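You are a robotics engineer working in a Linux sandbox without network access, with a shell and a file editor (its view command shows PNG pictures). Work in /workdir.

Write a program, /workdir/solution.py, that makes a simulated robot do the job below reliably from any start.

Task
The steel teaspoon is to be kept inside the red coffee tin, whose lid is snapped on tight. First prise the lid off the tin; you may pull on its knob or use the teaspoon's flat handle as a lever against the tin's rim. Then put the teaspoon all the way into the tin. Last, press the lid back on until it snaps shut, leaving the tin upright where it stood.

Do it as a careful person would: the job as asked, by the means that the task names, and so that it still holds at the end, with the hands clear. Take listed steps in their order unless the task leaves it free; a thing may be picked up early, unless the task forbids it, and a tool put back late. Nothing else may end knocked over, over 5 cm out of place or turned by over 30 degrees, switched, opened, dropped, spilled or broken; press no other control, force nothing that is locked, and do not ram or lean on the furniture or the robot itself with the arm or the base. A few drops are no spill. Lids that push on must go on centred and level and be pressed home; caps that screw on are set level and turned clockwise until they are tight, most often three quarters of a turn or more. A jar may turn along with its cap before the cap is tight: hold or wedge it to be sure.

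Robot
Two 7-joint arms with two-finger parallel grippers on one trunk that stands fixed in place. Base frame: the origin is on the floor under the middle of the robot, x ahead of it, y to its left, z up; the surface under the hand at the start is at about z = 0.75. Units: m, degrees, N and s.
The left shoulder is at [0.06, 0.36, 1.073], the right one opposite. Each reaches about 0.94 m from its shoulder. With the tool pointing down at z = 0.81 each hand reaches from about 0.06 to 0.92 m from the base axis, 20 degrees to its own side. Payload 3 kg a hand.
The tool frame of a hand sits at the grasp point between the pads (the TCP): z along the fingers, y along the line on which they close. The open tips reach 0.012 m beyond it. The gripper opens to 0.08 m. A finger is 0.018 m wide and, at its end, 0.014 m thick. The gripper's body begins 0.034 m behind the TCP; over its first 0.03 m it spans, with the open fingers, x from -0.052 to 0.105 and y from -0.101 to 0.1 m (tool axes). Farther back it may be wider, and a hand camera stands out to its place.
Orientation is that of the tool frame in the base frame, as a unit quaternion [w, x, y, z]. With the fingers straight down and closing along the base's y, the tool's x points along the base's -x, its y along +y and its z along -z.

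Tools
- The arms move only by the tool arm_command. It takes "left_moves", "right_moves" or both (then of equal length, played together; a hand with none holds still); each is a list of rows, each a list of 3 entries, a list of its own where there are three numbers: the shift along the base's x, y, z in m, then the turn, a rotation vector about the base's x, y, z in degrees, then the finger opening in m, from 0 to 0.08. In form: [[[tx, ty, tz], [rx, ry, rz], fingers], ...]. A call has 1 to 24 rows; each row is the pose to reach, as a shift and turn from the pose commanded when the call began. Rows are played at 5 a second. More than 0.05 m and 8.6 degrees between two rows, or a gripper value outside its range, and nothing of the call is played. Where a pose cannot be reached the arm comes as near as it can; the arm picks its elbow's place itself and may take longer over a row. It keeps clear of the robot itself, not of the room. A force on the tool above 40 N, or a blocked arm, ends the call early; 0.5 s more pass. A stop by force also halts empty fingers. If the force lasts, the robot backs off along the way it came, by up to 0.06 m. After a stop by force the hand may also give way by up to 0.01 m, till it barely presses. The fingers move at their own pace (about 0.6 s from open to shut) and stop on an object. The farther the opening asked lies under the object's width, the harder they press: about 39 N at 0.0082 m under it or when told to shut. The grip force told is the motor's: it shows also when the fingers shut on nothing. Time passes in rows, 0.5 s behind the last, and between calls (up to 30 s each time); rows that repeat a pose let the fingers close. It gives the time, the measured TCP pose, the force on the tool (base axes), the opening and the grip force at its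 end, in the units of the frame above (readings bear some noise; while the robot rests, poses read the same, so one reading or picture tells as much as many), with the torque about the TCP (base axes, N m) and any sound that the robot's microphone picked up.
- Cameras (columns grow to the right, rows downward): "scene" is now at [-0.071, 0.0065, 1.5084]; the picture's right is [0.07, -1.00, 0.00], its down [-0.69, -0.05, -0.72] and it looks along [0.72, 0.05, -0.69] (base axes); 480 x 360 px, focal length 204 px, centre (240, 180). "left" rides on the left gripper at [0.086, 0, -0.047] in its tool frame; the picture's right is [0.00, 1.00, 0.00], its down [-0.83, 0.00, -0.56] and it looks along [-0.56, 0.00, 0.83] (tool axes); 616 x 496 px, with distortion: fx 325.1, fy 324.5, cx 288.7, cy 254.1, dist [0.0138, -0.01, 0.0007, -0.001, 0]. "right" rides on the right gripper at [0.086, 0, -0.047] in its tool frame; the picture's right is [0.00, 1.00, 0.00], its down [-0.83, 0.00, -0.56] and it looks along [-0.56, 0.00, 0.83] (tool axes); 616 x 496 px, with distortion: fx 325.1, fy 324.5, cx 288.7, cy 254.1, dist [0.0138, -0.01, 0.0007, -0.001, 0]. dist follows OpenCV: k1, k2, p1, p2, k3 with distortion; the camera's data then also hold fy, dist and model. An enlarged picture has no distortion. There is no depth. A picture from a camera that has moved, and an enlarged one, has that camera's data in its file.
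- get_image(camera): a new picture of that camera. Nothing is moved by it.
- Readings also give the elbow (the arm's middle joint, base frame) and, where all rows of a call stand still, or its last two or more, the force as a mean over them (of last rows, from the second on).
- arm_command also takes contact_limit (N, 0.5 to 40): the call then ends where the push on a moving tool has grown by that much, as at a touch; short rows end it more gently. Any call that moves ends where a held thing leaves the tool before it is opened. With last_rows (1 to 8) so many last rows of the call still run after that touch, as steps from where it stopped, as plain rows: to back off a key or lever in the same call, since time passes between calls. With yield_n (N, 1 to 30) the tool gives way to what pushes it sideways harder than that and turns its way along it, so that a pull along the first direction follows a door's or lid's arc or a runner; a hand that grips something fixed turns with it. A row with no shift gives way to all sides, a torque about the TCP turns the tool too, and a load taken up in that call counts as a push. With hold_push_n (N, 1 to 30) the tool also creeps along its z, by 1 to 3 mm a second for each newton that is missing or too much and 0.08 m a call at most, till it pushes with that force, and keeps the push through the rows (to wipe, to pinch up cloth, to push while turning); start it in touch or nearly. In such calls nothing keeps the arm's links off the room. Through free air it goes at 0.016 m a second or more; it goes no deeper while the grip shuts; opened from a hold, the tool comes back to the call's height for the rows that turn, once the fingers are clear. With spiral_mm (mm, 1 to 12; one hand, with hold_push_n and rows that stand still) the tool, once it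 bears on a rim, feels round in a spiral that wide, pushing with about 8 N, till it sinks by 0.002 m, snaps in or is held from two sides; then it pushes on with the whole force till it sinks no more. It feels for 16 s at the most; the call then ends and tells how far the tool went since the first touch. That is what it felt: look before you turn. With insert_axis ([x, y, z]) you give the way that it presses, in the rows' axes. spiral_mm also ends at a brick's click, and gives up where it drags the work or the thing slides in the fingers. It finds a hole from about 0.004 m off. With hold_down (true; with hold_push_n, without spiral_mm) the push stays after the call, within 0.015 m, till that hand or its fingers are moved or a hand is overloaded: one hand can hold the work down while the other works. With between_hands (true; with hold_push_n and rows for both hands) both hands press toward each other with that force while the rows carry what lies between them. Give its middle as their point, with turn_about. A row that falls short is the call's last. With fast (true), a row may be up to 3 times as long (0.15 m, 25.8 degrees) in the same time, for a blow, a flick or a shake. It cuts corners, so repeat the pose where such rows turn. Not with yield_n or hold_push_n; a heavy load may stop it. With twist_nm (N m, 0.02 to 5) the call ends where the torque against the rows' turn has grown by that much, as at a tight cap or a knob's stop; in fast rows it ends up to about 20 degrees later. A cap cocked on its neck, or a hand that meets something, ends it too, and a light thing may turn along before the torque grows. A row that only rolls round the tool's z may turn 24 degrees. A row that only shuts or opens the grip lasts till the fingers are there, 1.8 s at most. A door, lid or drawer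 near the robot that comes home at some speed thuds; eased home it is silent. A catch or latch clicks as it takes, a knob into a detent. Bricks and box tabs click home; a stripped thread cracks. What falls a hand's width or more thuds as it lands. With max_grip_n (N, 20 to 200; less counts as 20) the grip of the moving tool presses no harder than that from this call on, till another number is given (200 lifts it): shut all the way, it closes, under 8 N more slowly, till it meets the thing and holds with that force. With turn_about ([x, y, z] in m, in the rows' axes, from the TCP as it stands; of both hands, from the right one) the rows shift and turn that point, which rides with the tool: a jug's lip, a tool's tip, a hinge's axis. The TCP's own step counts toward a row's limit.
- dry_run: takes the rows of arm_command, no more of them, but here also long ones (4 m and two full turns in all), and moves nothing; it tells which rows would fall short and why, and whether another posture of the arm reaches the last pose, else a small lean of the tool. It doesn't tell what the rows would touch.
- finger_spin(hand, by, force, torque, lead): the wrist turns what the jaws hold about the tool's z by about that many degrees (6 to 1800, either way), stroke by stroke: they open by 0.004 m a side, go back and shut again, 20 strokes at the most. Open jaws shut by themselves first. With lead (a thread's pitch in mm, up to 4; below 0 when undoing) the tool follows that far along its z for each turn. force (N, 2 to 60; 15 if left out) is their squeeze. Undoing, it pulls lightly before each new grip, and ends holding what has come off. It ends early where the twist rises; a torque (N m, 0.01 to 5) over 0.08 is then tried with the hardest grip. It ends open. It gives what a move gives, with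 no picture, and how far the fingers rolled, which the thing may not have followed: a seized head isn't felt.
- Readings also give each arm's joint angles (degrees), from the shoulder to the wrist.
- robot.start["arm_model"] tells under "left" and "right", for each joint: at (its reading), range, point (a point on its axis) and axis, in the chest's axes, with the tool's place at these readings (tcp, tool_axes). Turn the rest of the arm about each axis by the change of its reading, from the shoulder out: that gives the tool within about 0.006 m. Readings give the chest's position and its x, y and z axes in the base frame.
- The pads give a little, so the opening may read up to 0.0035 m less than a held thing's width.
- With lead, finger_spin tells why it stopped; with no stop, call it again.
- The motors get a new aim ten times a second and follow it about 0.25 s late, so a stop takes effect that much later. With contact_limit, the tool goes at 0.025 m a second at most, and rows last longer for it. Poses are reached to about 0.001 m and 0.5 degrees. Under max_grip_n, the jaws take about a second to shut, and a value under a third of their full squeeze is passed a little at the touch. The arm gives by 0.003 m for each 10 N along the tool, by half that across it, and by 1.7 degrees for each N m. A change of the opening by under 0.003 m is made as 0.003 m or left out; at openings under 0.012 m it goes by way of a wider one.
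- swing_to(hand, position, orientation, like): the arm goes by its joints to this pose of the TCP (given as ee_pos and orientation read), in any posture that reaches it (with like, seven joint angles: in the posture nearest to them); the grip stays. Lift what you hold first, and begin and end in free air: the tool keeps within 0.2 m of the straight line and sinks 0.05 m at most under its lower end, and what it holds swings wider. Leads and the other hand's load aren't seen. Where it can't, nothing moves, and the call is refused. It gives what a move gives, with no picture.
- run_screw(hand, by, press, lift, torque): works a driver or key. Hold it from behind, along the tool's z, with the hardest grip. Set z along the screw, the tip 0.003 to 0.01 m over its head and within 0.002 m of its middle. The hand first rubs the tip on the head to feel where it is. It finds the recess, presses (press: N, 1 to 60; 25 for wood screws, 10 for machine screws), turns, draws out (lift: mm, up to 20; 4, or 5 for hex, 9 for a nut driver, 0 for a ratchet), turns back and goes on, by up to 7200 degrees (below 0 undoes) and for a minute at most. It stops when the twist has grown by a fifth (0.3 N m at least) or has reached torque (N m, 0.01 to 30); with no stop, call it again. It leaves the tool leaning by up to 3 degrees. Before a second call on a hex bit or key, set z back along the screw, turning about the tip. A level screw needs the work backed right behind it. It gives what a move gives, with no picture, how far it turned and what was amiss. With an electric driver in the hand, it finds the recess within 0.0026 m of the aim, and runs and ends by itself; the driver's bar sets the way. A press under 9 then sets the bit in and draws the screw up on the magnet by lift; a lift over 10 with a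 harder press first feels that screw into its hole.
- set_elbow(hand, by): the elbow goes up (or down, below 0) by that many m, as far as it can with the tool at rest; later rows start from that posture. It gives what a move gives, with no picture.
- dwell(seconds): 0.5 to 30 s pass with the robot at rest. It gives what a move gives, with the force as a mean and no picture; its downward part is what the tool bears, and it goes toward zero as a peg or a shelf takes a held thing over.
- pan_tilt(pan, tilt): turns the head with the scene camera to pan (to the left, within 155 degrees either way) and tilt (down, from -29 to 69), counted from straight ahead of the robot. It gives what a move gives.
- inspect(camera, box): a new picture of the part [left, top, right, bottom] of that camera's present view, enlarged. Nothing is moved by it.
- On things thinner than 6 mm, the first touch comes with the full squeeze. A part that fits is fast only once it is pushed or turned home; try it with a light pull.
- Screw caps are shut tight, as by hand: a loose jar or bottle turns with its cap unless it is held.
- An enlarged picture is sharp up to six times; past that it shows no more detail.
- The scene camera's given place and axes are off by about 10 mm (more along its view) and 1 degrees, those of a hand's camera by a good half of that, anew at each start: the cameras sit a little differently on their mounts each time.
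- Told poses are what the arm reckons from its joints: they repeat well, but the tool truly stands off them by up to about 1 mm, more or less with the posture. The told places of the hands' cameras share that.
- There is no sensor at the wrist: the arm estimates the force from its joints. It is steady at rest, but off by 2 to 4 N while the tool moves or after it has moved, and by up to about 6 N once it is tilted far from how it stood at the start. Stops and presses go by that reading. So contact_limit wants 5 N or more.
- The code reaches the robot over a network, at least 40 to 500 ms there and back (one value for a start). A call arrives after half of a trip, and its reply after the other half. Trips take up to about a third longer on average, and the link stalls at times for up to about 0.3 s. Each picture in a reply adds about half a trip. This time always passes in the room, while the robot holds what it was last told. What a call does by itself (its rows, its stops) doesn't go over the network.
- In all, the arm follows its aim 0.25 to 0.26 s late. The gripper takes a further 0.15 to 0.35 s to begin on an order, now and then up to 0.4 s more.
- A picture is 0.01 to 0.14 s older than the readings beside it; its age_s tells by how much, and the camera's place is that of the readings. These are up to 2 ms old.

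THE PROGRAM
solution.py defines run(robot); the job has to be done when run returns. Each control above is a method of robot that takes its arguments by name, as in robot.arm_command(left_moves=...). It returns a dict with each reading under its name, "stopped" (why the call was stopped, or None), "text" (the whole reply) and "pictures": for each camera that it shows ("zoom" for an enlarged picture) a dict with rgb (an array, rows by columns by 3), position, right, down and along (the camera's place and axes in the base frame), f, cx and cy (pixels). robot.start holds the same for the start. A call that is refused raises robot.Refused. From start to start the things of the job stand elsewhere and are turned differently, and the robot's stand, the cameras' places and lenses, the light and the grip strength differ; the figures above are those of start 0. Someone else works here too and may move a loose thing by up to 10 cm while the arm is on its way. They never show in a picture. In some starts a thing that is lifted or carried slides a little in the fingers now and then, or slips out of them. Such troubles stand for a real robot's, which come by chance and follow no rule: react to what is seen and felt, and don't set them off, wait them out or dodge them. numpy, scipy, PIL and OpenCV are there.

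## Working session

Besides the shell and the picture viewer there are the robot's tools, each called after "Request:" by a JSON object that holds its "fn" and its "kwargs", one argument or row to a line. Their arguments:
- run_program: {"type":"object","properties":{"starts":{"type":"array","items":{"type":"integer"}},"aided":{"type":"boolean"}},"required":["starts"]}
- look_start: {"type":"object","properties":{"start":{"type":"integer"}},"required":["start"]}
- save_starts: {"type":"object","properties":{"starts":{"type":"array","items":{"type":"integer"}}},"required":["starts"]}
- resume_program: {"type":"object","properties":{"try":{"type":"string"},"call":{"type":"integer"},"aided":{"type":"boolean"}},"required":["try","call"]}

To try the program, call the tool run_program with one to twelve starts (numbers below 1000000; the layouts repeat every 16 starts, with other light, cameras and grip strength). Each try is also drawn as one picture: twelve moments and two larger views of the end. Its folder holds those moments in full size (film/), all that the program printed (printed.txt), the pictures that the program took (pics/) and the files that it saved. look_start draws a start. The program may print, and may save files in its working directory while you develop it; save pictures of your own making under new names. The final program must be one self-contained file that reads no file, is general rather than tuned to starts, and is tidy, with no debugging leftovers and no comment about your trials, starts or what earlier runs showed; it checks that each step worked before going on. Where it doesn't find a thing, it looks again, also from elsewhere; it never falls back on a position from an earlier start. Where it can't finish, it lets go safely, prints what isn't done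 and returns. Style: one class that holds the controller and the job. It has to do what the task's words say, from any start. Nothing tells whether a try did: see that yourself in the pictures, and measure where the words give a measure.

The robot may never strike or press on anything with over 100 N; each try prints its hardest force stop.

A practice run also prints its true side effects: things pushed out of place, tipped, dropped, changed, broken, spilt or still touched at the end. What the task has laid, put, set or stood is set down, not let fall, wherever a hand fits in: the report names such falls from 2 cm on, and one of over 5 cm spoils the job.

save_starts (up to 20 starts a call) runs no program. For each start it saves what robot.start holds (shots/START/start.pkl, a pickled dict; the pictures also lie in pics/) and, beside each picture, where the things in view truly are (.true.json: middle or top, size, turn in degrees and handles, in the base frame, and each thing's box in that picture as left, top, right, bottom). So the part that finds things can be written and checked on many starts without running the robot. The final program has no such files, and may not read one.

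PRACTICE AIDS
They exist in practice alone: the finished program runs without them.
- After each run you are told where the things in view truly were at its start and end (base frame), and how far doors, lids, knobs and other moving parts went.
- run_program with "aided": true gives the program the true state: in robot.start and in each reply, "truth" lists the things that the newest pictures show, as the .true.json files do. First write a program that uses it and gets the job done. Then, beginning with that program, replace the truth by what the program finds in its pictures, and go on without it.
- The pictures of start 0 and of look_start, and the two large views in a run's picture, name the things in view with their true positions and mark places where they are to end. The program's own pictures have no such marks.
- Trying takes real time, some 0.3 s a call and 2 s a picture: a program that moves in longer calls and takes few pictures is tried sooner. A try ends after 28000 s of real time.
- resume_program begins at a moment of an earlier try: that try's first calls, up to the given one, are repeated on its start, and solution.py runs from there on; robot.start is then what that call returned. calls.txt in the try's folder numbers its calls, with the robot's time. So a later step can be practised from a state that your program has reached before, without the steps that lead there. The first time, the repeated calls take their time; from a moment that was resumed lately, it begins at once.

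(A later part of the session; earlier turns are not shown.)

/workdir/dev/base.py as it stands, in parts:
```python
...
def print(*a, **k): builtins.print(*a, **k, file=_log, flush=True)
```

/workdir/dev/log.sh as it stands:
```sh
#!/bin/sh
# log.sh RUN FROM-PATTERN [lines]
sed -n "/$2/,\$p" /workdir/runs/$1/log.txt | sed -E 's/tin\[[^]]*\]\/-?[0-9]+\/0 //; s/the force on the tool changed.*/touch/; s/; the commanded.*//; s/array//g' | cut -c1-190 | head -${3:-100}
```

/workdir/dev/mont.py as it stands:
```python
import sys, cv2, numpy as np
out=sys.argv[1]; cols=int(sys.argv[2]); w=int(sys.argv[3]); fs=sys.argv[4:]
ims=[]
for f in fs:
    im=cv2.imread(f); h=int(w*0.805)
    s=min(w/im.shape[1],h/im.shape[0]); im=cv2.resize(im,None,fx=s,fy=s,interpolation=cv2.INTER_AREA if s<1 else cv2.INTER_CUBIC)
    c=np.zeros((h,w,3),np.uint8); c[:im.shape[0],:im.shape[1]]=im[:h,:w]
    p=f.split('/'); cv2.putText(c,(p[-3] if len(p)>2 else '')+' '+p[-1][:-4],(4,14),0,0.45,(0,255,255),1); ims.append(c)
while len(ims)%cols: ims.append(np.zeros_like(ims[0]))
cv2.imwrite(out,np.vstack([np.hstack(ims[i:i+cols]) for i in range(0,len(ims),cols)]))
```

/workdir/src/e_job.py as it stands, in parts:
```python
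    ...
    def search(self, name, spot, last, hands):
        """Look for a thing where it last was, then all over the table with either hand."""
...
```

```bash
cd /workdir && dev/log.sh 030_start37 prepare 70; echo ------; dev/log.sh 030_start45 prepare 200
```

```text
prepare t=0 #0
     . shot 3 left #2 [0.4799 0.3608 1.1237] oon[0.558, 0.044, 0.757]/-100/0
     . shot 4 right #4 [ 0.4797 -0.3594  1.1232] oon[0.558, 0.044, 0.757]/-100/0
     . spoon 0.9984 [  0.5562   0.0438 -99.5      1.    ]
stow_spoon t=3 #4
   open_tin t=3 #4
      search t=3 #4 tin
           . shot 5 right #6 [ 0.6934 -0.1123  1.0905] oon[0.558, 0.044, 0.757]/-100/0 lid[0.857, -0.034, 0.893]/-65/0
           . tin [ 0.8568 -0.0317  0.75  ] 0.8687
      take_lid t=6 #6
         approach t=6 #6 lid
              . shot 6 right #8 [ 0.8569 -0.0315  0.9878] oon[0.558, 0.044, 0.757]/-100/0 lid[0.857, -0.034, 0.893]/-65/0
              . tin still [ 0.8558 -0.0332  0.75  ] 0.9186
              . shot 7 right #11 [ 0.8555 -0.0327  0.9139] oon[0.558, 0.044, 0.757]/-100/0 lid[0.857, -0.034, 0.893]/-65/0
              . tin still [ 0.8553 -0.0336  0.75  ] 0.8702
         grip t=12 #11 right lid 0.014 0.026
              . #12 heard: pop
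           . width 0.0195
           . shot 8 right #14 [ 0.8557 -0.0328  0.9479] oon[0.558, 0.044, 0.757]/-100/0 lid[0.857, -0.034, 0.927]/-65/0
           . held lid [ 0.8556 -0.033   0.9058] [ 0.005  -0.0039  1.    ] 0.8722
      set_down t=16 #14 right
           . #16 stopped in row 10 (right hand): touch
        . shot 9 right #19 [ 0.7402 -0.2397  0.8618] oon[0.558, 0.044, 0.757]/-100/0 lid[0.741, -0.24, 0.772]/-65/0
        . lid (([ 0.7398, -0.2391,  0.7501]), ([ 0.0061, -0.0065,  1.    ])) 0.9182
   take_spoon t=25 #19
      search t=25 #19 spoon
           . shot 10 left #23 [0.5062 0.0773 1.0901] oon[0.558, 0.044, 0.757]/-100/0 lid[0.741, -0.24, 0.772]/-65/0
           . spoon 0.9898 [  0.5567   0.0448 -99.5      1.    ]
      approach t=33 #23 spoon
           . shot 11 left #26 [0.5566 0.0452 0.8382] oon[0.558, 0.044, 0.757]/-100/0 lid[0.741, -0.24, 0.772]/-65/0
           . spoon 0.9804 [  0.5589   0.0432 -98.       1.    ]
           . shot 12 left #29 [0.558  0.0435 0.7632] oon[0.471, 0.075, 0.757]/-94/13 lid[0.741, -0.24, 0.772]/-65/0
           . still 0.7222
           . !!! the spoon is not where it was ('left', ([0.5592, 0.0435, 0.8379]), 0.0301) ('right', ([ 0.4799, -0.3597,  1.1228]), 0.0397)
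withdraw t=44 #30
stow_spoon t=50 #32
   open_tin t=50 #32
      search t=50 #32 tin
           . shot 13 right #34 [ 0.6887 -0.1024  1.0905] oon[0.471, 0.075, 0.757]/-94/13 lid[0.741, -0.24, 0.772]/-65/0
           . tin still [ 0.8557 -0.0325  0.75  ] 0.9188
      search t=52 #34 lid
           . shot 14 right #36 [ 0.6812 -0.2497  1.0897] oon[0.471, 0.075, 0.757]/-94/13 lid[0.741, -0.24, 0.772]/-65/0
           . lid (([ 0.7403, -0.2385,  0.7511]), ([-0.0084, -0.0125,  0.9999])) 0.9214
   take_spoon t=53 #36
      search t=53 #36 spoon
           . shot 15 left #39 [0.508  0.0765 1.0911] oon[0.471, 0.075, 0.757]/-94/13 lid[0.741, -0.24, 0.772]/-65/0
           . spoon 0.9787 [  0.4706   0.076  -93.5      1.    ]
      approach t=58 #39 spoon
           . shot 16 left #43 [0.4704 0.0757 0.8379] oon[0.471, 0.075, 0.757]/-94/13 lid[0.741, -0.24, 0.772]/-65/0
           . spoon 0.994 [  0.4725   0.074  -92.5      1.    ]
           . shot 17 left #46 [0.4728 0.074  0.763 ] oon[0.471, 0.075, 0.757]/-94/13 lid[0.741, -0.24, 0.772]/-65/0
           . still 0.0
      grip t=71 #46 left spoon 0.0006 0.038
        . width 0.0022
   pass_spoon t=75 #48
        . pass [0.58 0.1  0.85]
        . #49 stopped in row 1 (left hand): the held thing left the tool
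        . !!! the spoon slipped out of the left hand ('left', ([0.4725, 0.0744, 0.814 ]), 0.0) ('right', ([ 0.4794, -0.3594,  1.1228]), 0.0397)
withdraw t=76 #49
     . #50 heard: thud, thud
stow_spoon t=85 #52
   open_tin t=85 #52
      search t=85 #52 tin
           . shot 18 right #54 [ 0.6888 -0.1011  1.0904] oon[0.254, -0.373, 0.007]/74/18 lid[0.741, -0.24, 0.772]/-65/0
           . tin still [ 0.8559 -0.0326  0.75  ] 0.924
      search t=87 #54 lid
           . shot 19 right #56 [ 0.6814 -0.2494  1.0892] oon[0.254, -0.373, 0.007]/74/18 lid[0.741, -0.24, 0.772]/-65/0
           . lid (([ 0.7403, -0.2384,  0.7513]), ([-0.0125, -0.0061,  0.9999])) 0.9275
   take_spoon t=89 #56
      search t=89 #56 spoon
------
prepare t=0 #0
     . shot 3 left #2 [0.4794 0.3603 1.123 ] oon[0.633, 0.073, 0.757]/-91/0 lid[0.755, -0.028, 0.893]/74/0
     . shot 4 right #4 [ 0.4797 -0.3608  1.1226] oon[0.633, 0.073, 0.757]/-91/0 lid[0.755, -0.028, 0.893]/74/0
     . spoon 0.9924 [  0.6338   0.0694 -91.5      1.    ]
stow_spoon t=4 #4
   open_tin t=4 #4
      search t=4 #4 tin
           . shot 5 right #6 [ 0.6928 -0.1112  1.091 ] oon[0.633, 0.073, 0.757]/-91/0 lid[0.755, -0.028, 0.893]/74/0
           . tin [ 0.7544 -0.0277  0.75  ] 0.8964
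      take_lid t=7 #6
         approach t=7 #6 lid
              . shot 6 right #8 [ 0.7548 -0.0293  0.9893] oon[0.633, 0.073, 0.757]/-91/0 lid[0.755, -0.028, 0.893]/74/0
              . tin still [ 0.7556 -0.0284  0.75  ] 0.9284
              . shot 7 right #11 [ 0.7551 -0.027   0.9116] oon[0.633, 0.073, 0.757]/-91/0 lid[0.755, -0.028, 0.893]/74/0
              . tin still [ 0.7551 -0.0286  0.75  ] 0.9214
         grip t=13 #11 right lid 0.014 0.026
              . #12 heard: pop
           . width 0.0195
           . shot 8 right #14 [ 0.7556 -0.0273  0.9473] oon[0.633, 0.073, 0.757]/-91/0 lid[0.754, -0.027, 0.929]/74/0
           . held lid [ 0.7553 -0.0275  0.9072] [0.0134 0.0108 0.9999] 0.9618
      set_down t=17 #14 right
           . #16 stopped in row 7 (right hand): touch
        . shot 9 right #19 [ 0.64   -0.221   0.8601] oon[0.633, 0.073, 0.757]/-91/0 lid[0.64, -0.222, 0.772]/75/0
        . lid (([ 0.6398, -0.2218,  0.7502]), ([-0.0146, -0.0096,  0.9998])) 0.895
   take_spoon t=26 #19
      search t=26 #19 spoon
           . shot 10 left #23 [0.58   0.0964 1.0897] oon[0.633, 0.073, 0.757]/-91/0 lid[0.64, -0.222, 0.772]/75/0
           . spoon 0.9922 [  0.6326   0.0695 -91.       1.    ]
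      approach t=32 #23 spoon
           . shot 11 left #26 [0.6309 0.0707 0.8465] oon[0.633, 0.073, 0.757]/-91/0 lid[0.64, -0.222, 0.772]/75/0
           . spoon 0.9671 [  0.635   0.073 -90.      1.   ]
           . shot 12 left #29 [0.6338 0.074  0.7699] oon[0.633, 0.073, 0.757]/-91/0 lid[0.64, -0.222, 0.772]/75/0
           . still 0.0
      grip t=42 #29 left spoon 0.0006 0.025
        . width 0.0018
   pass_spoon t=46 #31
        . pass [0.58 0.1  0.85]
      grip t=58 #36 right spoon 0.0006 0.012
        . width 0.0086
        . unwind left [-129.6, 34.4, 137.3, 134.9, -23.6, 73.2, 20.7]
        . unwound left [-0.2, -24.5, 0.2, 136.1, 0.0, 68.2, 0.1]
   lower_spoon t=75 #42
        . #44 stopped in row 6 (right hand): the held thing left the tool
        . !!! the spoon slipped out of the right hand ('left', ([0.4799, 0.3598, 1.1228]), 0.0398) ('right', ([ 0.6645, -0.0113,  1.0419]), 0.0)
withdraw t=78 #44
stow_spoon t=81 #45
   open_tin t=81 #45
      search t=81 #45 tin
           . shot 13 right #47 [ 0.6734 -0.0695  1.0901] oon[0.743, 0.064, 0.757]/-160/13 lid[0.64, -0.222, 0.772]/75/0
           . tin still [ 0.7543 -0.0278  0.75  ] 0.9455
      search t=84 #47 lid
           . shot 14 right #49 [ 0.5829 -0.2329  1.0896] oon[0.743, 0.064, 0.757]/-160/13 lid[0.64, -0.222, 0.772]/75/0
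           . lid (([ 0.639 , -0.2208,  0.7508]), ([-0.0049, -0.0048,  1.    ])) 0.9532
     . shot 15 right #53 [ 0.7117 -0.0485  0.9843] oon[0.743, 0.064, 0.757]/-160/13 lid[0.64, -0.222, 0.772]/75/0
     . in tin 0.0
   take_spoon t=95 #53
      search t=95 #53 spoon
           . shot 16 left #57 [0.6263 0.0347 1.0898] oon[0.743, 0.064, 0.757]/-160/13 lid[0.64, -0.222, 0.772]/75/0
           . spoon 0.9925 [   0.7427    0.0611 -159.        1.    ]
      approach t=105 #57 spoon
           . shot 17 left #60 [0.7719 0.0736 0.8382] oon[0.743, 0.064, 0.757]/-160/13 lid[0.64, -0.222, 0.772]/75/0
           . spoon 0.9091 [   0.7429    0.0651 -160.        1.    ]
           . #62 stopped in row 6 (left hand): touch
           . shot 18 left #63 [0.7712 0.0768 0.7643] oon[0.743, 0.064, 0.757]/-160/13 lid[0.64, -0.222, 0.772]/75/0
           . still 0.0833
      grip t=114 #63 left spoon 0.0006 0.046599999999999996
        . width 0.0018
      set_down t=119 #65 left
           . #68 stopped in row 6 (left hand): touch
      search t=132 #70 spoon
           . shot 19 left #73 [0.5504 0.1191 1.0898] oon[0.592, 0.082, 0.757]/-126/13 lid[0.64, -0.222, 0.772]/75/0
           . spoon 0.9171 [   0.5918    0.0785 -125.        1.    ]
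      approach t=136 #73 spoon
           . shot 20 left #76 [0.5911 0.0786 0.8379] oon[0.592, 0.082, 0.757]/-126/13 lid[0.64, -0.222, 0.772]/75/0
           . spoon 0.985 [   0.5953    0.083  -124.5       1.    ]
           . shot 21 left #79 [0.5949 0.0825 0.763 ] oon[0.592, 0.082, 0.757]/-126/13 lid[0.64, -0.222, 0.772]/75/0
           . still 0.0
      grip t=145 #79 left spoon 0.0006 0.019799999999999998
        . width 0.005
   pass_spoon t=149 #81
        . pass [0.58 0.1  0.85]
        . #82 stopped in row 15 (left hand): the held thing left the tool
        . !!! the spoon slipped out of the left hand ('left', ([0.587 , 0.0925, 0.8359]), 0.0) ('right', ([ 0.4795, -0.3606,  1.1229]), 0.04)
withdraw t=152 #82
     . unwind left [-120.0, 40.5, 130.7, 134.3, -30.2, 76.6, 26.0]
     . unwound left [-0.2, -24.3, 0.2, 135.9, 0.0, 68.5, -0.3]
stow_spoon t=161 #85
   open_tin t=161 #85
      search t=161 #85 tin
           . shot 22 right #87 [ 0.6735 -0.0656  1.0898] oon[0.613, 0.087, 0.757]/157/5 lid[0.64, -0.222, 0.772]/75/0
           . tin [ 0.8737 -0.109   0.75  ] 0.9619
      search t=164 #87 lid
           . shot 23 right #89 [ 0.5811 -0.2346  1.0893] oon[0.613, 0.087, 0.757]/157/5 lid[0.64, -0.222, 0.772]/75/0
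           . lid (([ 0.639 , -0.2208,  0.7508]), ([ 0.0036, -0.0026,  1.    ])) 0.9579
     . shot 24 right #93 [ 0.8272 -0.1232  0.985 ] oon[0.613, 0.087, 0.757]/157/5 lid[0.64, -0.222, 0.772]/75/0
     . in tin 0.0
   take_spoon t=175 #93
      search t=175 #93 spoon
           . shot 25 left #97 [0.5345 0.116  1.0898] oon[0.613, 0.087, 0.757]/157/5 lid[0.64, -0.222, 0.772]/75/0
           . spoon 0.9813 [  0.6151   0.0839 156.5      1.    ]
      approach t=185 #97 spoon
           . shot 26 left #100 [0.615  0.0838 0.8387] oon[0.613, 0.087, 0.757]/157/5 lid[0.64, -0.222, 0.772]/75/0
           . spoon 0.9995 [  0.6152   0.0859 156.       1.    ]
           . shot 27 left #103 [0.6154 0.086  0.7633] oon[0.613, 0.087, 0.757]/157/5 lid[0.64, -0.222, 0.772]/75/0
           . still 0.0
      grip t=194 #103 left spoon 0.0006 0.0201
        . width 0.0051
   pass_spoon t=198 #105
        . pass [0.58 0.1  0.85]
      grip t=207 #109 right spoon 0.0006 0.012
        . width 0.0026
        . unwind left [-132.9, 33.3, 139.9, 135.4, -21.9, 72.2, 19.2]
        . unwound left [-0.3, -24.4, 0.3, 135.9, 0.1, 68.5, 0.1]
   lower_spoon t=223 #115
        . shot 28 right #118 [ 0.8311 -0.1215  1.0408] oon[0.848, -0.109, 0.985]/19/89 lid[0.64, -0.222, 0.772]/75/0
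        . tin still [ 0.8746 -0.1104  0.75  ] 0.957
        . #121 stopped in row 10 (right hand): touch
        . let go [0.     0.0003 0.0052]
     . shot 29 right #130 [ 0.8282 -0.1239  0.9849] oon[0.868, -0.115, 0.814]/33/79 lid[0.64, -0.222, 0.772]/75/0
     . in tin 0.139
close_tin t=252 #130
   search t=252 #130 tin
        . shot 30 right #133 [ 0.7098 -0.1612  1.0894] oon[0.868, -0.115, 0.814]/33/79 lid[0.64, -0.222, 0.772]/75/0
        . tin still [ 0.8741 -0.1093  0.75  ] 0.942
   search t=259 #133 lid
        . shot 31 right #135 [ 0.582  -0.2341  1.0902] oon[0.868, -0.115, 0.814]/33/79 lid[0.64, -0.222, 0.772]/75/0
        . lid (([ 0.6392, -0.2208,  0.7502]), ([-0.0012, -0.0045,  1.    ])) 0.9614
   take_lid t=261 #135
      approach t=261 #135 lid
           . shot 32 right #138 [ 0.6391 -0.2209  0.8673] oon[0.868, -0.115, 0.814]/33/79 lid[0.64, -0.222, 0.772]/75/0
           . lid (([ 0.6394, -0.2222,  0.7502]), ([0.0155, 0.0005, 0.9999])) 0.9174
           . shot 33 right #141 [ 0.6402 -0.2218  0.7932] oon[0.868, -0.115, 0.814]/33/79 lid[0.64, -0.222, 0.772]/75/0
           . lid (([ 0.6396, -0.2224,  0.7505]), ([ 0.0082, -0.0104,  0.9999])) 0.8475
      grip t=269 #141 right lid 0.014 0.026
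        . width 0.0197
        . shot 34 right #144 [ 0.6398 -0.2216  0.8283] oon[0.868, -0.115, 0.814]/33/79 lid[0.639, -0.221, 0.807]/75/0
        . held lid [ 0.6395 -0.2216  0.7854] [0.0124 0.0001 0.9999] 0.9307
   seat_lid t=273 #144
        . #145 stopped in row 5 (right hand): the held thing left the tool
        . !!! the lid slipped out of the right hand ('left', ([0.4803, 0.3598, 1.1233]), 0.0402) ('right', ([ 0.6399, -0.2222,  0.9548]), 0.0)
withdraw t=275 #145
close_tin t=278 #147
   search t=278 #147 tin
        . shot 35 right #149 [ 0.7105 -0.1601  1.0907] oon[0.868, -0.115, 0.814]/33/79 lid[0.641, -0.232, 0.772]/77/0
        . tin still [ 0.8738 -0.1091  0.75  ] 0.9513
   search t=280 #149 lid
        . shot 36 right #151 [ 0.5809 -0.2355  1.0888] oon[0.868, -0.115, 0.814]/33/79 lid[0.641, -0.232, 0.772]/77/0
        . lid (([ 0.6409, -0.2314,  0.7503]), ([ 0.0053, -0.0008,  1.    ])) 0.9535
   take_lid t=282 #151
      approach t=282 #151 lid
           . shot 37 right #154 [ 0.6406 -0.2322  0.8673] oon[0.868, -0.115, 0.814]/33/79 lid[0.641, -0.232, 0.772]/77/0
           . lid (([ 0.641 , -0.2324,  0.7504]), ([0.0174, 0.0012, 0.9998])) 0.921
           . shot 38 right #157 [ 0.6415 -0.2321  0.7929] oon[0.868, -0.115, 0.814]/33/79 lid[0.641, -0.232, 0.772]/77/0
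           . lid (([ 0.6418, -0.2326,  0.7503]), ([ 0.0022, -0.0035,  1.    ])) 0.8289
      grip t=290 #157 right lid 0.014 0.026
        . width 0.0195
        . shot 39 right #160 [ 0.6412 -0.2322  0.8278] oon[0.868, -0.115, 0.814]/33/79 lid[0.641, -0.232, 0.807]/77/0
        . held lid [ 0.6415 -0.2318  0.7853] [ 0.0155 -0.0056  0.9999] 0.93
   seat_lid t=294 #160
        . shot 40 right #164 [ 0.8734 -0.1095  0.9524] oon[0.868, -0.115, 0.814]/33/79 lid[0.874, -0.109, 0.932]/83/0
        . held lid [ 0.8739 -0.1087  0.9096] [-0.0139 -0.0041  0.9999] 0.9302
        . tin still [ 0.8758 -0.1102  0.75  ] 0.921
        . seat [ -1.9591   1.5388 159.6414] [-0.7961 -0.2334 57.2898]
        . shot 41 right #166 [ 0.8755 -0.11    0.94  ] oon[0.868, -0.115, 0.814]/33/79 lid[0.876, -0.11, 0.919]/82/0
        . held lid [ 0.8758 -0.1103  0.8971] [-0.0073  0.0055  1.    ] 0.9332
        . tin still [ 0.8759 -0.1105  0.75  ] 0.9215
        . seat [ -0.0909   0.1581 147.1215] [-0.4185  0.3167 57.2934]
        . #168 heard: snap | stopped in row 10 (right hand): touch
        . pressed [  0.0207  -0.0285 121.1195] True
   press_lid t=306 #169 15
        . #173 stopped in row 8 (right hand): touch
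        . press [0.6498 0.6984 2.9237] True
   search t=314 #174 tin
        . shot 42 right #177 [ 0.7106 -0.1605  1.0901] oon[0.868, -0.115, 0.814]/33/79 lid[0.875, -0.11, 0.893]/82/0
        . tin still [ 0.8752 -0.109   0.75  ] 0.873
withdraw t=317 #177
```

View /workdir/runs/030_start45/film.png

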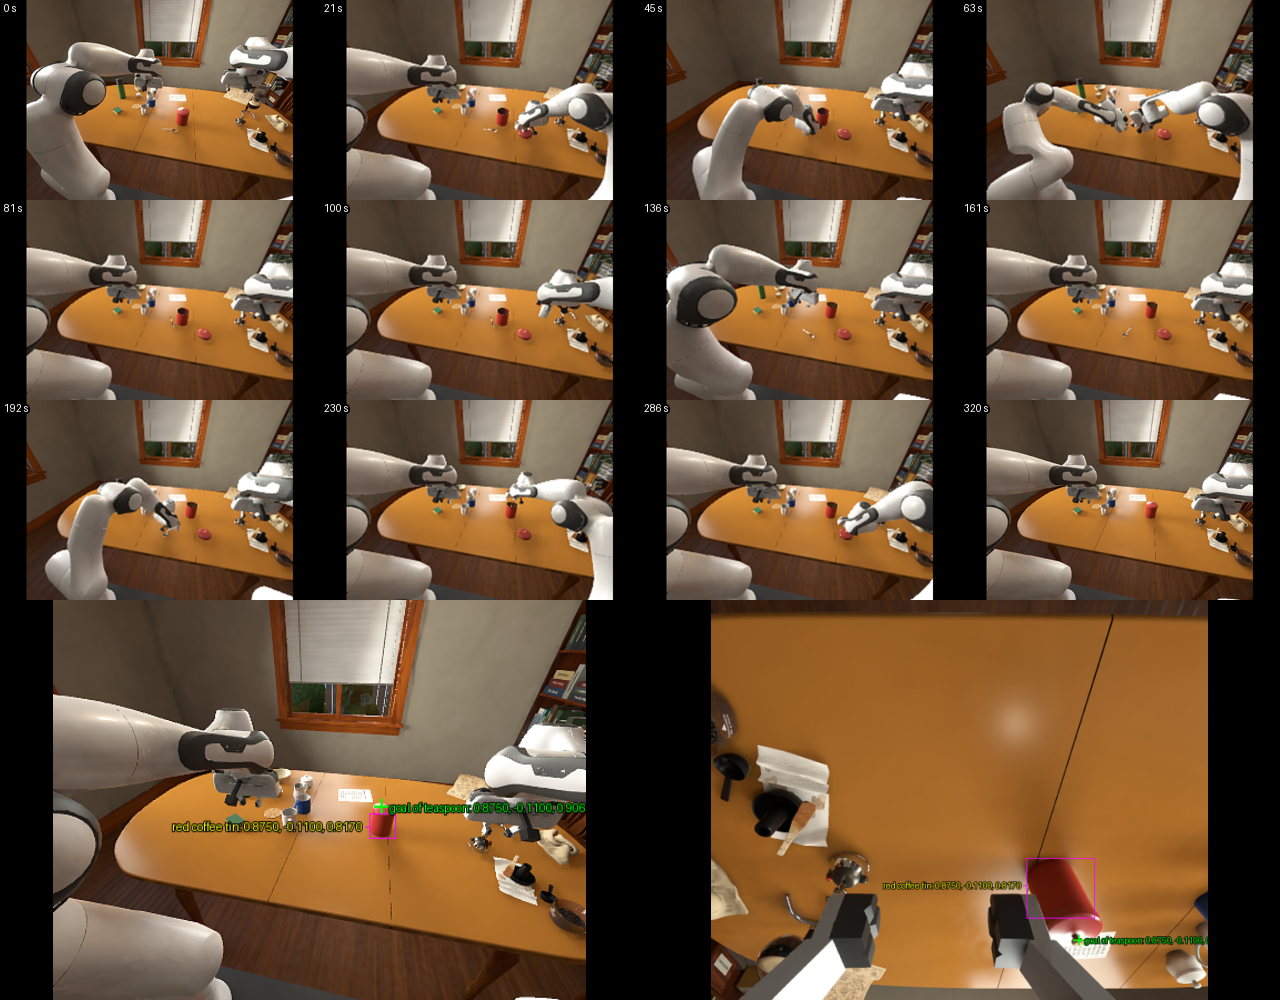

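```bash
cd /workdir && grep -n "shot 1[6-9]\|shot 2[0-2]" runs/030_start45/log.txt | cut -c1-200; sed -n 58,76p runs/030_start45/calls.txt | cut -c1-400; python3 dev/mont.py my/m.png 3 500 runs/030_start45/s016.png runs/030_start45/s017.png runs/030_start45/s018.png runs/030_start45/s019.png runs/030_start45/s020.png runs/030_start45/s022.png
```

```text
60:           . shot 16 left #57 [0.6263 0.0347 1.0898] tin[0.755, -0.028, 0.817]/74/0 oon[0.743, 0.064, 0.757]/-160/13 lid[0.64, -0.222, 0.772]/75/0
63:           . shot 17 left #60 [0.7719 0.0736 0.8382] tin[0.755, -0.028, 0.817]/74/0 oon[0.743, 0.064, 0.757]/-160/13 lid[0.64, -0.222, 0.772]/75/0
66:           . shot 18 left #63 [0.7712 0.0768 0.7643] tin[0.755, -0.028, 0.817]/74/0 oon[0.743, 0.064, 0.757]/-160/13 lid[0.64, -0.222, 0.772]/75/0
73:           . shot 19 left #73 [0.5504 0.1191 1.0898] tin[0.875, -0.11, 0.817]/82/0 oon[0.592, 0.082, 0.757]/-126/13 lid[0.64, -0.222, 0.772]/75/0
76:           . shot 20 left #76 [0.5911 0.0786 0.8379] tin[0.875, -0.11, 0.817]/82/0 oon[0.592, 0.082, 0.757]/-126/13 lid[0.64, -0.222, 0.772]/75/0
78:           . shot 21 left #79 [0.5949 0.0825 0.763 ] tin[0.875, -0.11, 0.817]/82/0 oon[0.592, 0.082, 0.757]/-126/13 lid[0.64, -0.222, 0.772]/75/0
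92:           . shot 22 right #87 [ 0.6735 -0.0656  1.0898] tin[0.875, -0.11, 0.817]/82/0 oon[0.613, 0.087, 0.757]/157/5 lid[0.64, -0.222, 0.772]/75/0
58 108.9 s arm_command
59 110.5 s arm_command
60 110.5 s get_image
61 112.4 s arm_command
62 114.4 s arm_command
63 114.5 s get_image
64 117.3 s arm_command
65 118.7 s arm_command
66 121.8 s arm_command
67 126.4 s arm_command
68 128.2 s arm_command
69 130.1 s arm_command
70 131.5 s arm_command
71 133.0 s arm_command
72 136.1 s arm_command
73 136.1 s get_image
74 139.9 s arm_command
75 141.5 s arm_command
76 141.6 s get_image
```

View /workdir/my/m.png

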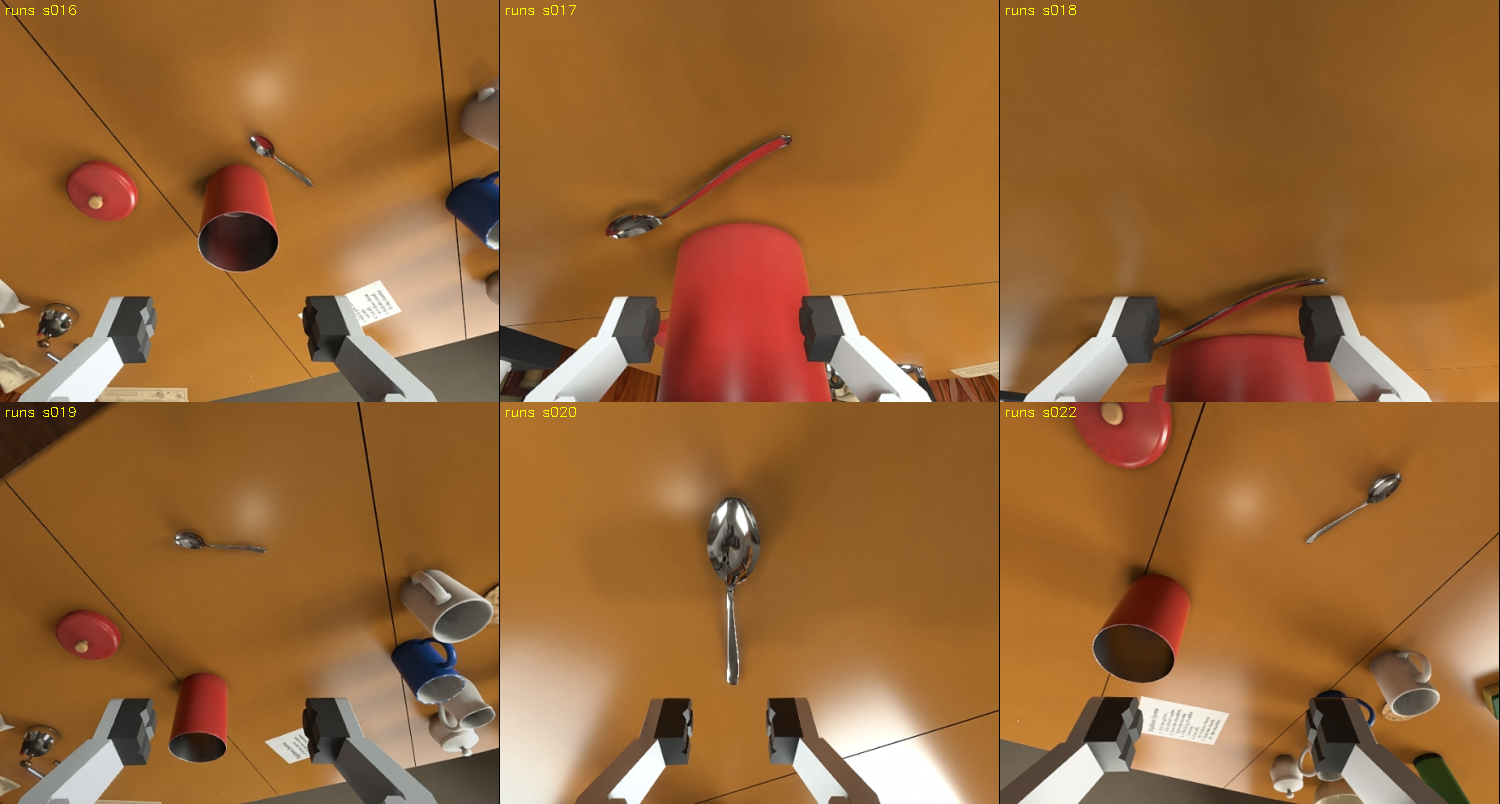

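```bash
cd /workdir && ls runs/030_start37/film/ && python3 dev/mont.py my/m.png 3 520 runs/030_start37/s012.png runs/030_start37/s015.png runs/030_start37/s016.png runs/030_start37/s017.png runs/030_start37/film/$(ls runs/030_start37/film | sed -n 3p) runs/030_start37/film/$(ls runs/030_start37/film | sed -n 4p); sed -n 44,52p runs/030_start37/calls.txt; grep -h -A12 "slipped out of the" runs/0[12]*/log.txt runs/030*/log.txt | grep -c slipped
```

```text
00_0s.png
01_25s.png
02_50s.png
03_75s.png
04_98s.png
05_130s.png
06_176s.png
07_222s.png
08_278s.png
09_353s.png
10_439s.png
11_525s.png
44 69.2 s arm_command
45 71.2 s arm_command
46 71.3 s get_image
47 73.9 s arm_command
48 75.3 s arm_command
49 75.8 s arm_command
50 77.5 s arm_command
51 82.1 s arm_command
52 84.8 s arm_command
27
```

View /workdir/my/m.png

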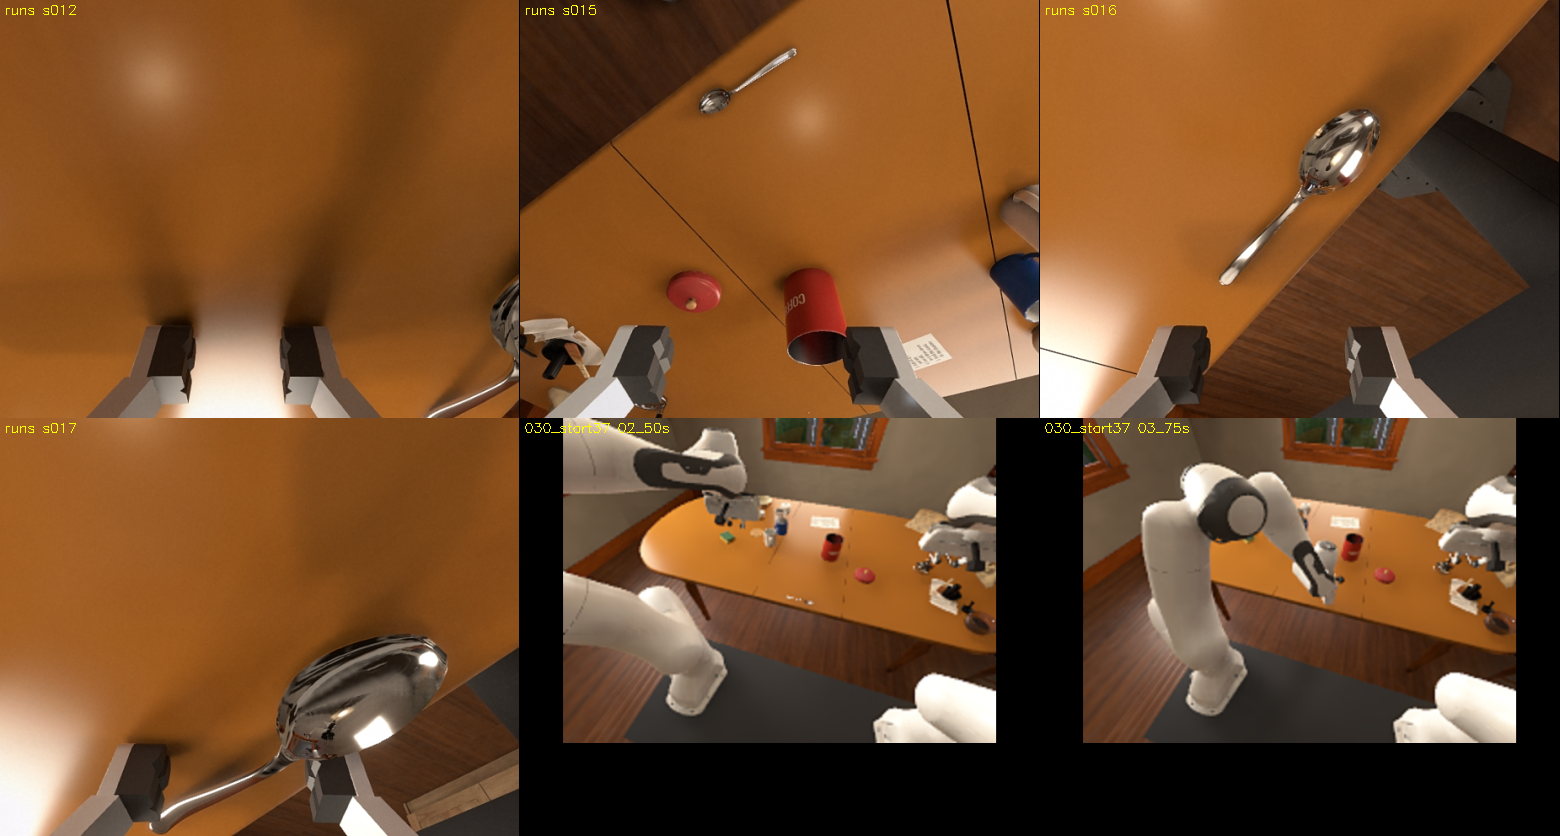

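```bash
cd /workdir && cat > dev/t18.py <<'E'
import glob,re,numpy as np
for f in sorted(glob.glob('/workdir/runs/0*/log.txt')):
    L=open(f).read().split('\n')
    for i,l in enumerate(L):
        m=re.search(r'!!! the (\w+) slipped out of the (\w+) hand',l)
        if not m: continue
        p=re.search(r"'%s', (?:array)?\(\[([^\]]*)\]"%m[2],l)
        if not p: continue
        p=np.array([float(x) for x in p[1].split(',')])
        key='oon' if m[1]=='spoon' else 'lid'
        ctx=[x.strip().split()[0] for x in L[max(0,i-12):i] if ' t=' in x and not x.strip().startswith(('grip','.'))]
        for l2 in L[i+1:i+40]:
            q=re.search(key+r'\[([^\]]*)\]/(-?\d+)/(\d+)',l2)
            if q and 'shot' in l2:
                e=np.array([float(x) for x in q[1].split(',')])
                print(f.split('/')[-2],m[1],m[2],ctx[-1:],p.round(3),e,'d=%.3f'%np.hypot(*(e-p)[:2]),'tilt',q[3]);break
E
python3 dev/t18.py
```

```text
012_start20 spoon left ['approach'] [0.59  0.088 0.812] [0.583 0.053 0.757] d=0.036 tilt 5
013_start16 spoon left ['pass_spoon'] [0.806 0.193 0.891] [0.845 0.166 0.757] d=0.048 tilt 0
013_start23 lid right ['search'] [ 0.584 -0.076  1.091] [ 0.561 -0.019  1.063] d=0.061 tilt 48
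014_start16 lid right ['approach'] [ 0.517 -0.     1.04 ] [0.494 0.069 0.773] d=0.073 tilt 149
014_start26 spoon left ['pass_spoon'] [0.558 0.043 0.98 ] [0.555 0.045 0.757] d=0.004 tilt 0
014_start26 lid left ['set_down'] [5.680e-01 1.000e-03 1.009e+00] [0.565 0.052 0.772] d=0.051 tilt 0
014_start30 spoon left ['pass_spoon'] [0.699 0.17  0.98 ] [0.684 0.056 0.758] d=0.115 tilt 176
020_start30 spoon right ['lower_spoon'] [0.581 0.05  1.042] [0.534 0.237 0.757] d=0.193 tilt 0
021_start25 spoon left ['pass_spoon'] [0.601 0.053 0.836] [0.632 0.028 0.757] d=0.040 tilt 18
021_start28 lid right ['seat_lid'] [ 0.6   -0.38   0.924] [ 0.594 -0.367  0.772] d=0.015 tilt 0
021_start29 spoon left ['pass_spoon'] [0.605 0.089 0.838] [0.607 0.022 0.758] d=0.067 tilt 176
021_start34 spoon left ['pass_spoon'] [0.624 0.124 0.826] [0.633 0.109 0.757] d=0.017 tilt 18
021_start38 lid right ['set_down'] [ 0.7   -0.22   0.805] [ 0.709 -0.205  0.772] d=0.018 tilt 0
021_start38 spoon left ['pass_spoon'] [0.58  0.1   0.851] [0.545 0.051 0.758] d=0.060 tilt 176
021_start38 spoon left ['approach'] [0.547 0.049 0.813] [0.548 0.046 0.758] d=0.003 tilt 176
030_start16 spoon left ['approach'] [0.807 0.192 0.814] [0.814 0.187 0.757] d=0.009 tilt 0
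030_start16 spoon right ['lower_spoon'] [0.58  0.047 1.041] [0.547 0.005 0.757] d=0.053 tilt 18
030_start37 spoon left ['pass_spoon'] [0.472 0.074 0.814] [ 0.254 -0.373  0.007] d=0.498 tilt 18
030_start39 spoon left ['approach'] [0.654 0.104 0.812] [0.661 0.095 0.757] d=0.011 tilt 13
030_start44 spoon left ['approach'] [0.559 0.151 0.812] [0.55  0.16  0.757] d=0.013 tilt 13
030_start44 spoon right ['lower_spoon'] [0.579 0.051 1.041] [0.488 0.317 0.758] d=0.281 tilt 176
030_start44 spoon left ['pass_spoon'] [0.59  0.101 0.844] [0.595 0.061 0.758] d=0.040 tilt 176
030_start45 spoon right ['lower_spoon'] [ 0.664 -0.011  1.042] [0.743 0.064 0.757] d=0.109 tilt 13
030_start45 spoon left ['pass_spoon'] [0.587 0.092 0.836] [0.613 0.087 0.757] d=0.027 tilt 5
030_start45 lid right ['seat_lid'] [ 0.64  -0.222  0.955] [ 0.641 -0.232  0.772] d=0.010 tilt 0
030_start47 spoon left ['pass_spoon'] [0.538 0.08  0.894] [ 0.537 -0.061  0.757] d=0.141 tilt 13
030_start47 lid right ['seat_lid'] [ 0.542 -0.322  0.955] [ 0.536 -0.314  0.772] d=0.010 tilt 0
```

```bash
cd /workdir && dev/log.sh 030_start44 pass_spoon 120; grep -c "CLINGS" runs/030*/log.txt; grep -h "thud" runs/030*/log.txt | cut -c1-100; grep -h "let go" runs/030*/log.txt
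```

```text
   pass_spoon t=96 #51
        . pass [0.58 0.1  0.85]
      grip t=108 #56 right spoon 0.0006 0.012
        . width 0.0031
   lower_spoon t=121 #61
        . #62 stopped in row 6 (right hand): the held thing left the tool
        . !!! the spoon slipped out of the right hand ('left', ([0.4799, 0.3593, 1.124 ]), 0.0405) ('right', ([0.5787, 0.0513, 1.0406]), 0.0)
withdraw t=122 #62
stow_spoon t=126 #63
   open_tin t=126 #63
      search t=126 #63 tin
           . shot 18 right #65 [ 0.5758 -0.1935  1.0903] oon[0.488, 0.317, 0.758]/-92/176 lid[0.599, -0.381, 0.772]/25/0
           . tin still [ 0.6327 -0.1737  0.75  ] 0.9212
      search t=128 #65 lid
           . shot 19 right #67 [ 0.538  -0.3763  1.0894] oon[0.488, 0.317, 0.758]/-92/176 lid[0.599, -0.381, 0.772]/25/0
           . lid (([ 0.5972, -0.381 ,  0.7502]), ([ 0.007 , -0.0061,  1.    ])) 0.9012
     . shot 20 right #71 [ 0.5863 -0.1889  0.9852] oon[0.488, 0.317, 0.758]/-92/176 lid[0.599, -0.381, 0.772]/25/0
     . in tin 0.0
   take_spoon t=141 #71
      search t=141 #71 spoon
           . shot 21 left #75 [0.5262 0.1203 1.0903] oon[0.488, 0.317, 0.758]/-92/176 lid[0.599, -0.381, 0.772]/25/0
           . spoon 0.4357 [   1.0907    0.396  -163.        1.    ]
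           . shot 22 left #77 [0.6934 0.1121 1.0892] oon[0.488, 0.317, 0.758]/-92/176 lid[0.599, -0.381, 0.772]/25/0
           . spoon 0.4577 [   1.0959    0.4086 -151.5       1.    ]
           . shot 23 left #79 [0.4503 0.1033 1.0906] oon[0.488, 0.317, 0.758]/-92/176 lid[0.599, -0.381, 0.772]/25/0
           . spoon 0.9146 [  0.4889   0.316  -94.      -1.    ]
      approach t=157 #79 spoon
           . !!! no hand gets at the spoon ('left', ([0.4503, 0.1033, 1.0906]), 0.0605) ('right', ([ 0.4808, -0.3596,  1.1226]), 0.04)
withdraw t=157 #79
stow_spoon t=162 #80
   open_tin t=162 #80
      search t=162 #80 tin
           . shot 24 right #82 [ 0.5758 -0.1919  1.0894] oon[0.488, 0.317, 0.758]/-92/176 lid[0.599, -0.381, 0.772]/25/0
           . tin still [ 0.6329 -0.1738  0.75  ] 0.9301
      search t=164 #82 lid
           . shot 25 right #84 [ 0.5376 -0.378   1.0904] oon[0.488, 0.317, 0.758]/-92/176 lid[0.599, -0.381, 0.772]/25/0
           . lid (([ 0.5974, -0.3808,  0.7498]), ([ 0.009 , -0.0034,  1.    ])) 0.8963
     . shot 26 right #88 [ 0.5872 -0.1886  0.9855] oon[0.488, 0.317, 0.758]/-92/176 lid[0.599, -0.381, 0.772]/25/0
     . in tin 0.0
   take_spoon t=177 #88
      search t=177 #88 spoon
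           . shot 27 left #92 [0.4378 0.3215 1.0904] oon[0.488, 0.317, 0.758]/-92/176 lid[0.599, -0.381, 0.772]/25/0
           . spoon 0.7839 [  0.4878   0.3184 -97.       1.    ]
      approach t=186 #92 spoon
           . shot 28 left #95 [0.4815 0.2728 0.8385] oon[0.488, 0.317, 0.758]/-92/176 lid[0.599, -0.381, 0.772]/25/0
           . spoon 0.9233 [  0.4856   0.319  -93.      -1.    ]
           . shot 29 left #98 [0.4834 0.2717 0.7637] oon[0.488, 0.317, 0.758]/-92/176 lid[0.599, -0.381, 0.772]/25/0
           . still 0.0
      grip t=198 #98 left spoon 0.0006 0.041499999999999995
        . width 0.0277
      set_down t=202 #100 left
           . #103 stopped in row 6 (left hand): touch
      search t=216 #105 spoon
           . shot 30 left #108 [0.5739 0.1233 1.091 ] oon[0.622, 0.099, 0.758]/-95/176 lid[0.599, -0.381, 0.772]/25/0
           . spoon 0.8214 [  0.622    0.0965 -97.5     -1.    ]
      approach t=221 #108 spoon
           . shot 31 left #111 [0.6219 0.0965 0.8391] oon[0.622, 0.099, 0.758]/-95/176 lid[0.599, -0.381, 0.772]/25/0
           . spoon 0.8812 [  0.6245   0.106  -96.5     -1.    ]
           . shot 32 left #114 [0.6244 0.1063 0.7631] oon[0.622, 0.099, 0.758]/-95/176 lid[0.599, -0.381, 0.772]/25/0
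           . still 0.0
      grip t=232 #114 left spoon 0.0006 0.019700000000000002
        . width 0.0059
   pass_spoon t=236 #116
        . pass [0.58 0.1  0.85]
        . #118 stopped in row 4 (left hand): the held thing left the tool
        . !!! the spoon slipped out of the left hand ('left', ([0.5896, 0.1006, 0.8436]), 0.0) ('right', ([ 0.4798, -0.36  ,  1.1224]), 0.04)
withdraw t=243 #118
     . unwind left [-130.1, 34.6, 137.6, 135.1, -23.3, 73.1, 19.8]
     . unwound left [-0.2, -24.6, 0.2, 136.2, -0.1, 68.2, 0.0]
stow_spoon t=253 #121
   open_tin t=253 #121
      search t=253 #121 tin
           . shot 33 right #123 [ 0.5757 -0.1918  1.0905] oon[0.595, 0.061, 0.758]/123/176 lid[0.599, -0.381, 0.772]/25/0
           . tin still [ 0.633  -0.1741  0.75  ] 0.9332
      search t=254 #123 lid
           . shot 34 right #125 [ 0.5384 -0.3781  1.0894] oon[0.595, 0.061, 0.758]/123/176 lid[0.599, -0.381, 0.772]/25/0
           . lid (([ 0.5975, -0.3806,  0.7499]), ([ 0.0047, -0.0074,  1.    ])) 0.8994
     . shot 35 right #129 [ 0.5874 -0.1888  0.9841] oon[0.595, 0.061, 0.758]/123/176 lid[0.599, -0.381, 0.772]/25/0
     . in tin 0.0
   take_spoon t=267 #129
      search t=267 #129 spoon
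           . shot 36 left #133 [0.5359 0.1197 1.09  ] oon[0.595, 0.061, 0.758]/123/176 lid[0.599, -0.381, 0.772]/25/0
           . spoon 0.8999 [  0.5959   0.0571 123.5     -1.    ]
      approach t=277 #133 spoon
           . shot 37 left #136 [0.5966 0.0579 0.8377] oon[0.595, 0.061, 0.758]/123/176 lid[0.599, -0.381, 0.772]/25/0
           . spoon 0.9332 [  0.5945   0.0603 123.      -1.    ]
           . shot 38 left #139 [0.5935 0.06   0.7632] oon[0.595, 0.061, 0.758]/123/176 lid[0.599, -0.381, 0.772]/25/0
           . still 0.0
      grip t=287 #139 left spoon 0.0006 0.0199
        . width 0.0055
   pass_spoon t=291 #141
        . pass [0.58 0.1  0.85]
      grip t=300 #145 right spoon 0.0006 0.012
        . width 0.0026
        . unwind left [-131.9, 33.6, 139.1, 135.2, -22.2, 72.6, 19.0]
        . unwound left [-0.3, -24.5, 0.3, 136.1, 0.0, 68.4, 0.1]
   lower_spoon t=318 #151
        . shot 39 right #154 [ 0.5909 -0.1883  1.0412] oon[0.61, -0.187, 0.988]/22/92 lid[0.599, -0.381, 0.772]/25/0
        . tin still [ 0.6326 -0.1731  0.75  ] 0.9531
        . #157 stopped in row 12 (right hand): touch
        . let go [ 0.0006 -0.      0.0017]
     . shot 40 right #166 [ 0.5865 -0.1875  0.9855] oon[0.623, -0.171, 0.815]/6/84 lid[0.599, -0.381, 0.772]/25/0
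     . in tin 0.1115
close_tin t=350 #166
   search t=350 #166 tin
        . shot 41 right #169 [ 0.576  -0.1918  1.089 ] oon[0.623, -0.171, 0.815]/6/84 lid[0.599, -0.381, 0.772]/25/0
        . tin still [ 0.6329 -0.1732  0.75  ] 0.9342
   search t=358 #169 lid
        . shot 42 right #171 [ 0.5374 -0.3773  1.0906] oon[0.623, -0.171, 0.815]/6/84 lid[0.599, -0.381, 0.772]/25/0
        . lid (([ 0.5976, -0.3809,  0.7495]), ([ 0.0093, -0.0075,  0.9999])) 0.8942
   take_lid t=361 #171
      approach t=361 #171 lid
           . shot 43 right #174 [ 0.5981 -0.3818  0.8672] oon[0.623, -0.171, 0.815]/6/84 lid[0.599, -0.381, 0.772]/25/0
           . lid (([ 0.5981, -0.3808,  0.7497]), ([ 0.0005, -0.0069,  1.    ])) 0.912
           . shot 44 right #177 [ 0.5981 -0.3809  0.7914] oon[0.623, -0.171, 0.815]/6/84 lid[0.599, -0.381, 0.772]/25/0
           . lid (([ 0.5987, -0.3808,  0.7496]), ([0.0145, 0.01  , 0.9998])) 0.9203
      grip t=370 #177 right lid 0.014 0.026
        . width 0.0194
        . shot 45 right #180 [ 0.5984 -0.3805  0.8265] oon[0.623, -0.171, 0.815]/6/84 lid[0.599, -0.381, 0.806]/29/1
        . held lid [ 0.5993 -0.3807  0.7838] [ 0.0187 -0.0026  0.9998] 0.9542
runs/030_start16/log.txt:0
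runs/030_start32/log.txt:0
runs/030_start37/log.txt:0
runs/030_start39/log.txt:0
runs/030_start40/log.txt:0
runs/030_start41/log.txt:0
runs/030_start42/log.txt:0
runs/030_start43/log.txt:0
runs/030_start44/log.txt:0
runs/030_start45/log.txt:0
runs/030_start46/log.txt:0
runs/030_start47/log.txt:0
     . #50 heard: thud, thud
        . let go [0.0006 0.0003 0.0057]
        . let go [0.0003 0.0002 0.005 ]
        . let go [-0.0003 -0.0002  0.0055]
        . let go [ 0.0004 -0.0001 -0.0031]
        . let go [ 0.0005 -0.0001  0.0044]
        . let go [0.0009 0.     0.0057]
        . let go [ 0.0005 -0.0004  0.0047]
        . let go [ 0.0006 -0.      0.0017]
        . let go [0.     0.0003 0.0052]
        . let go [-0.0004 -0.      0.0038]
        . let go [ 0.0004  0.0001 -0.0014]
```

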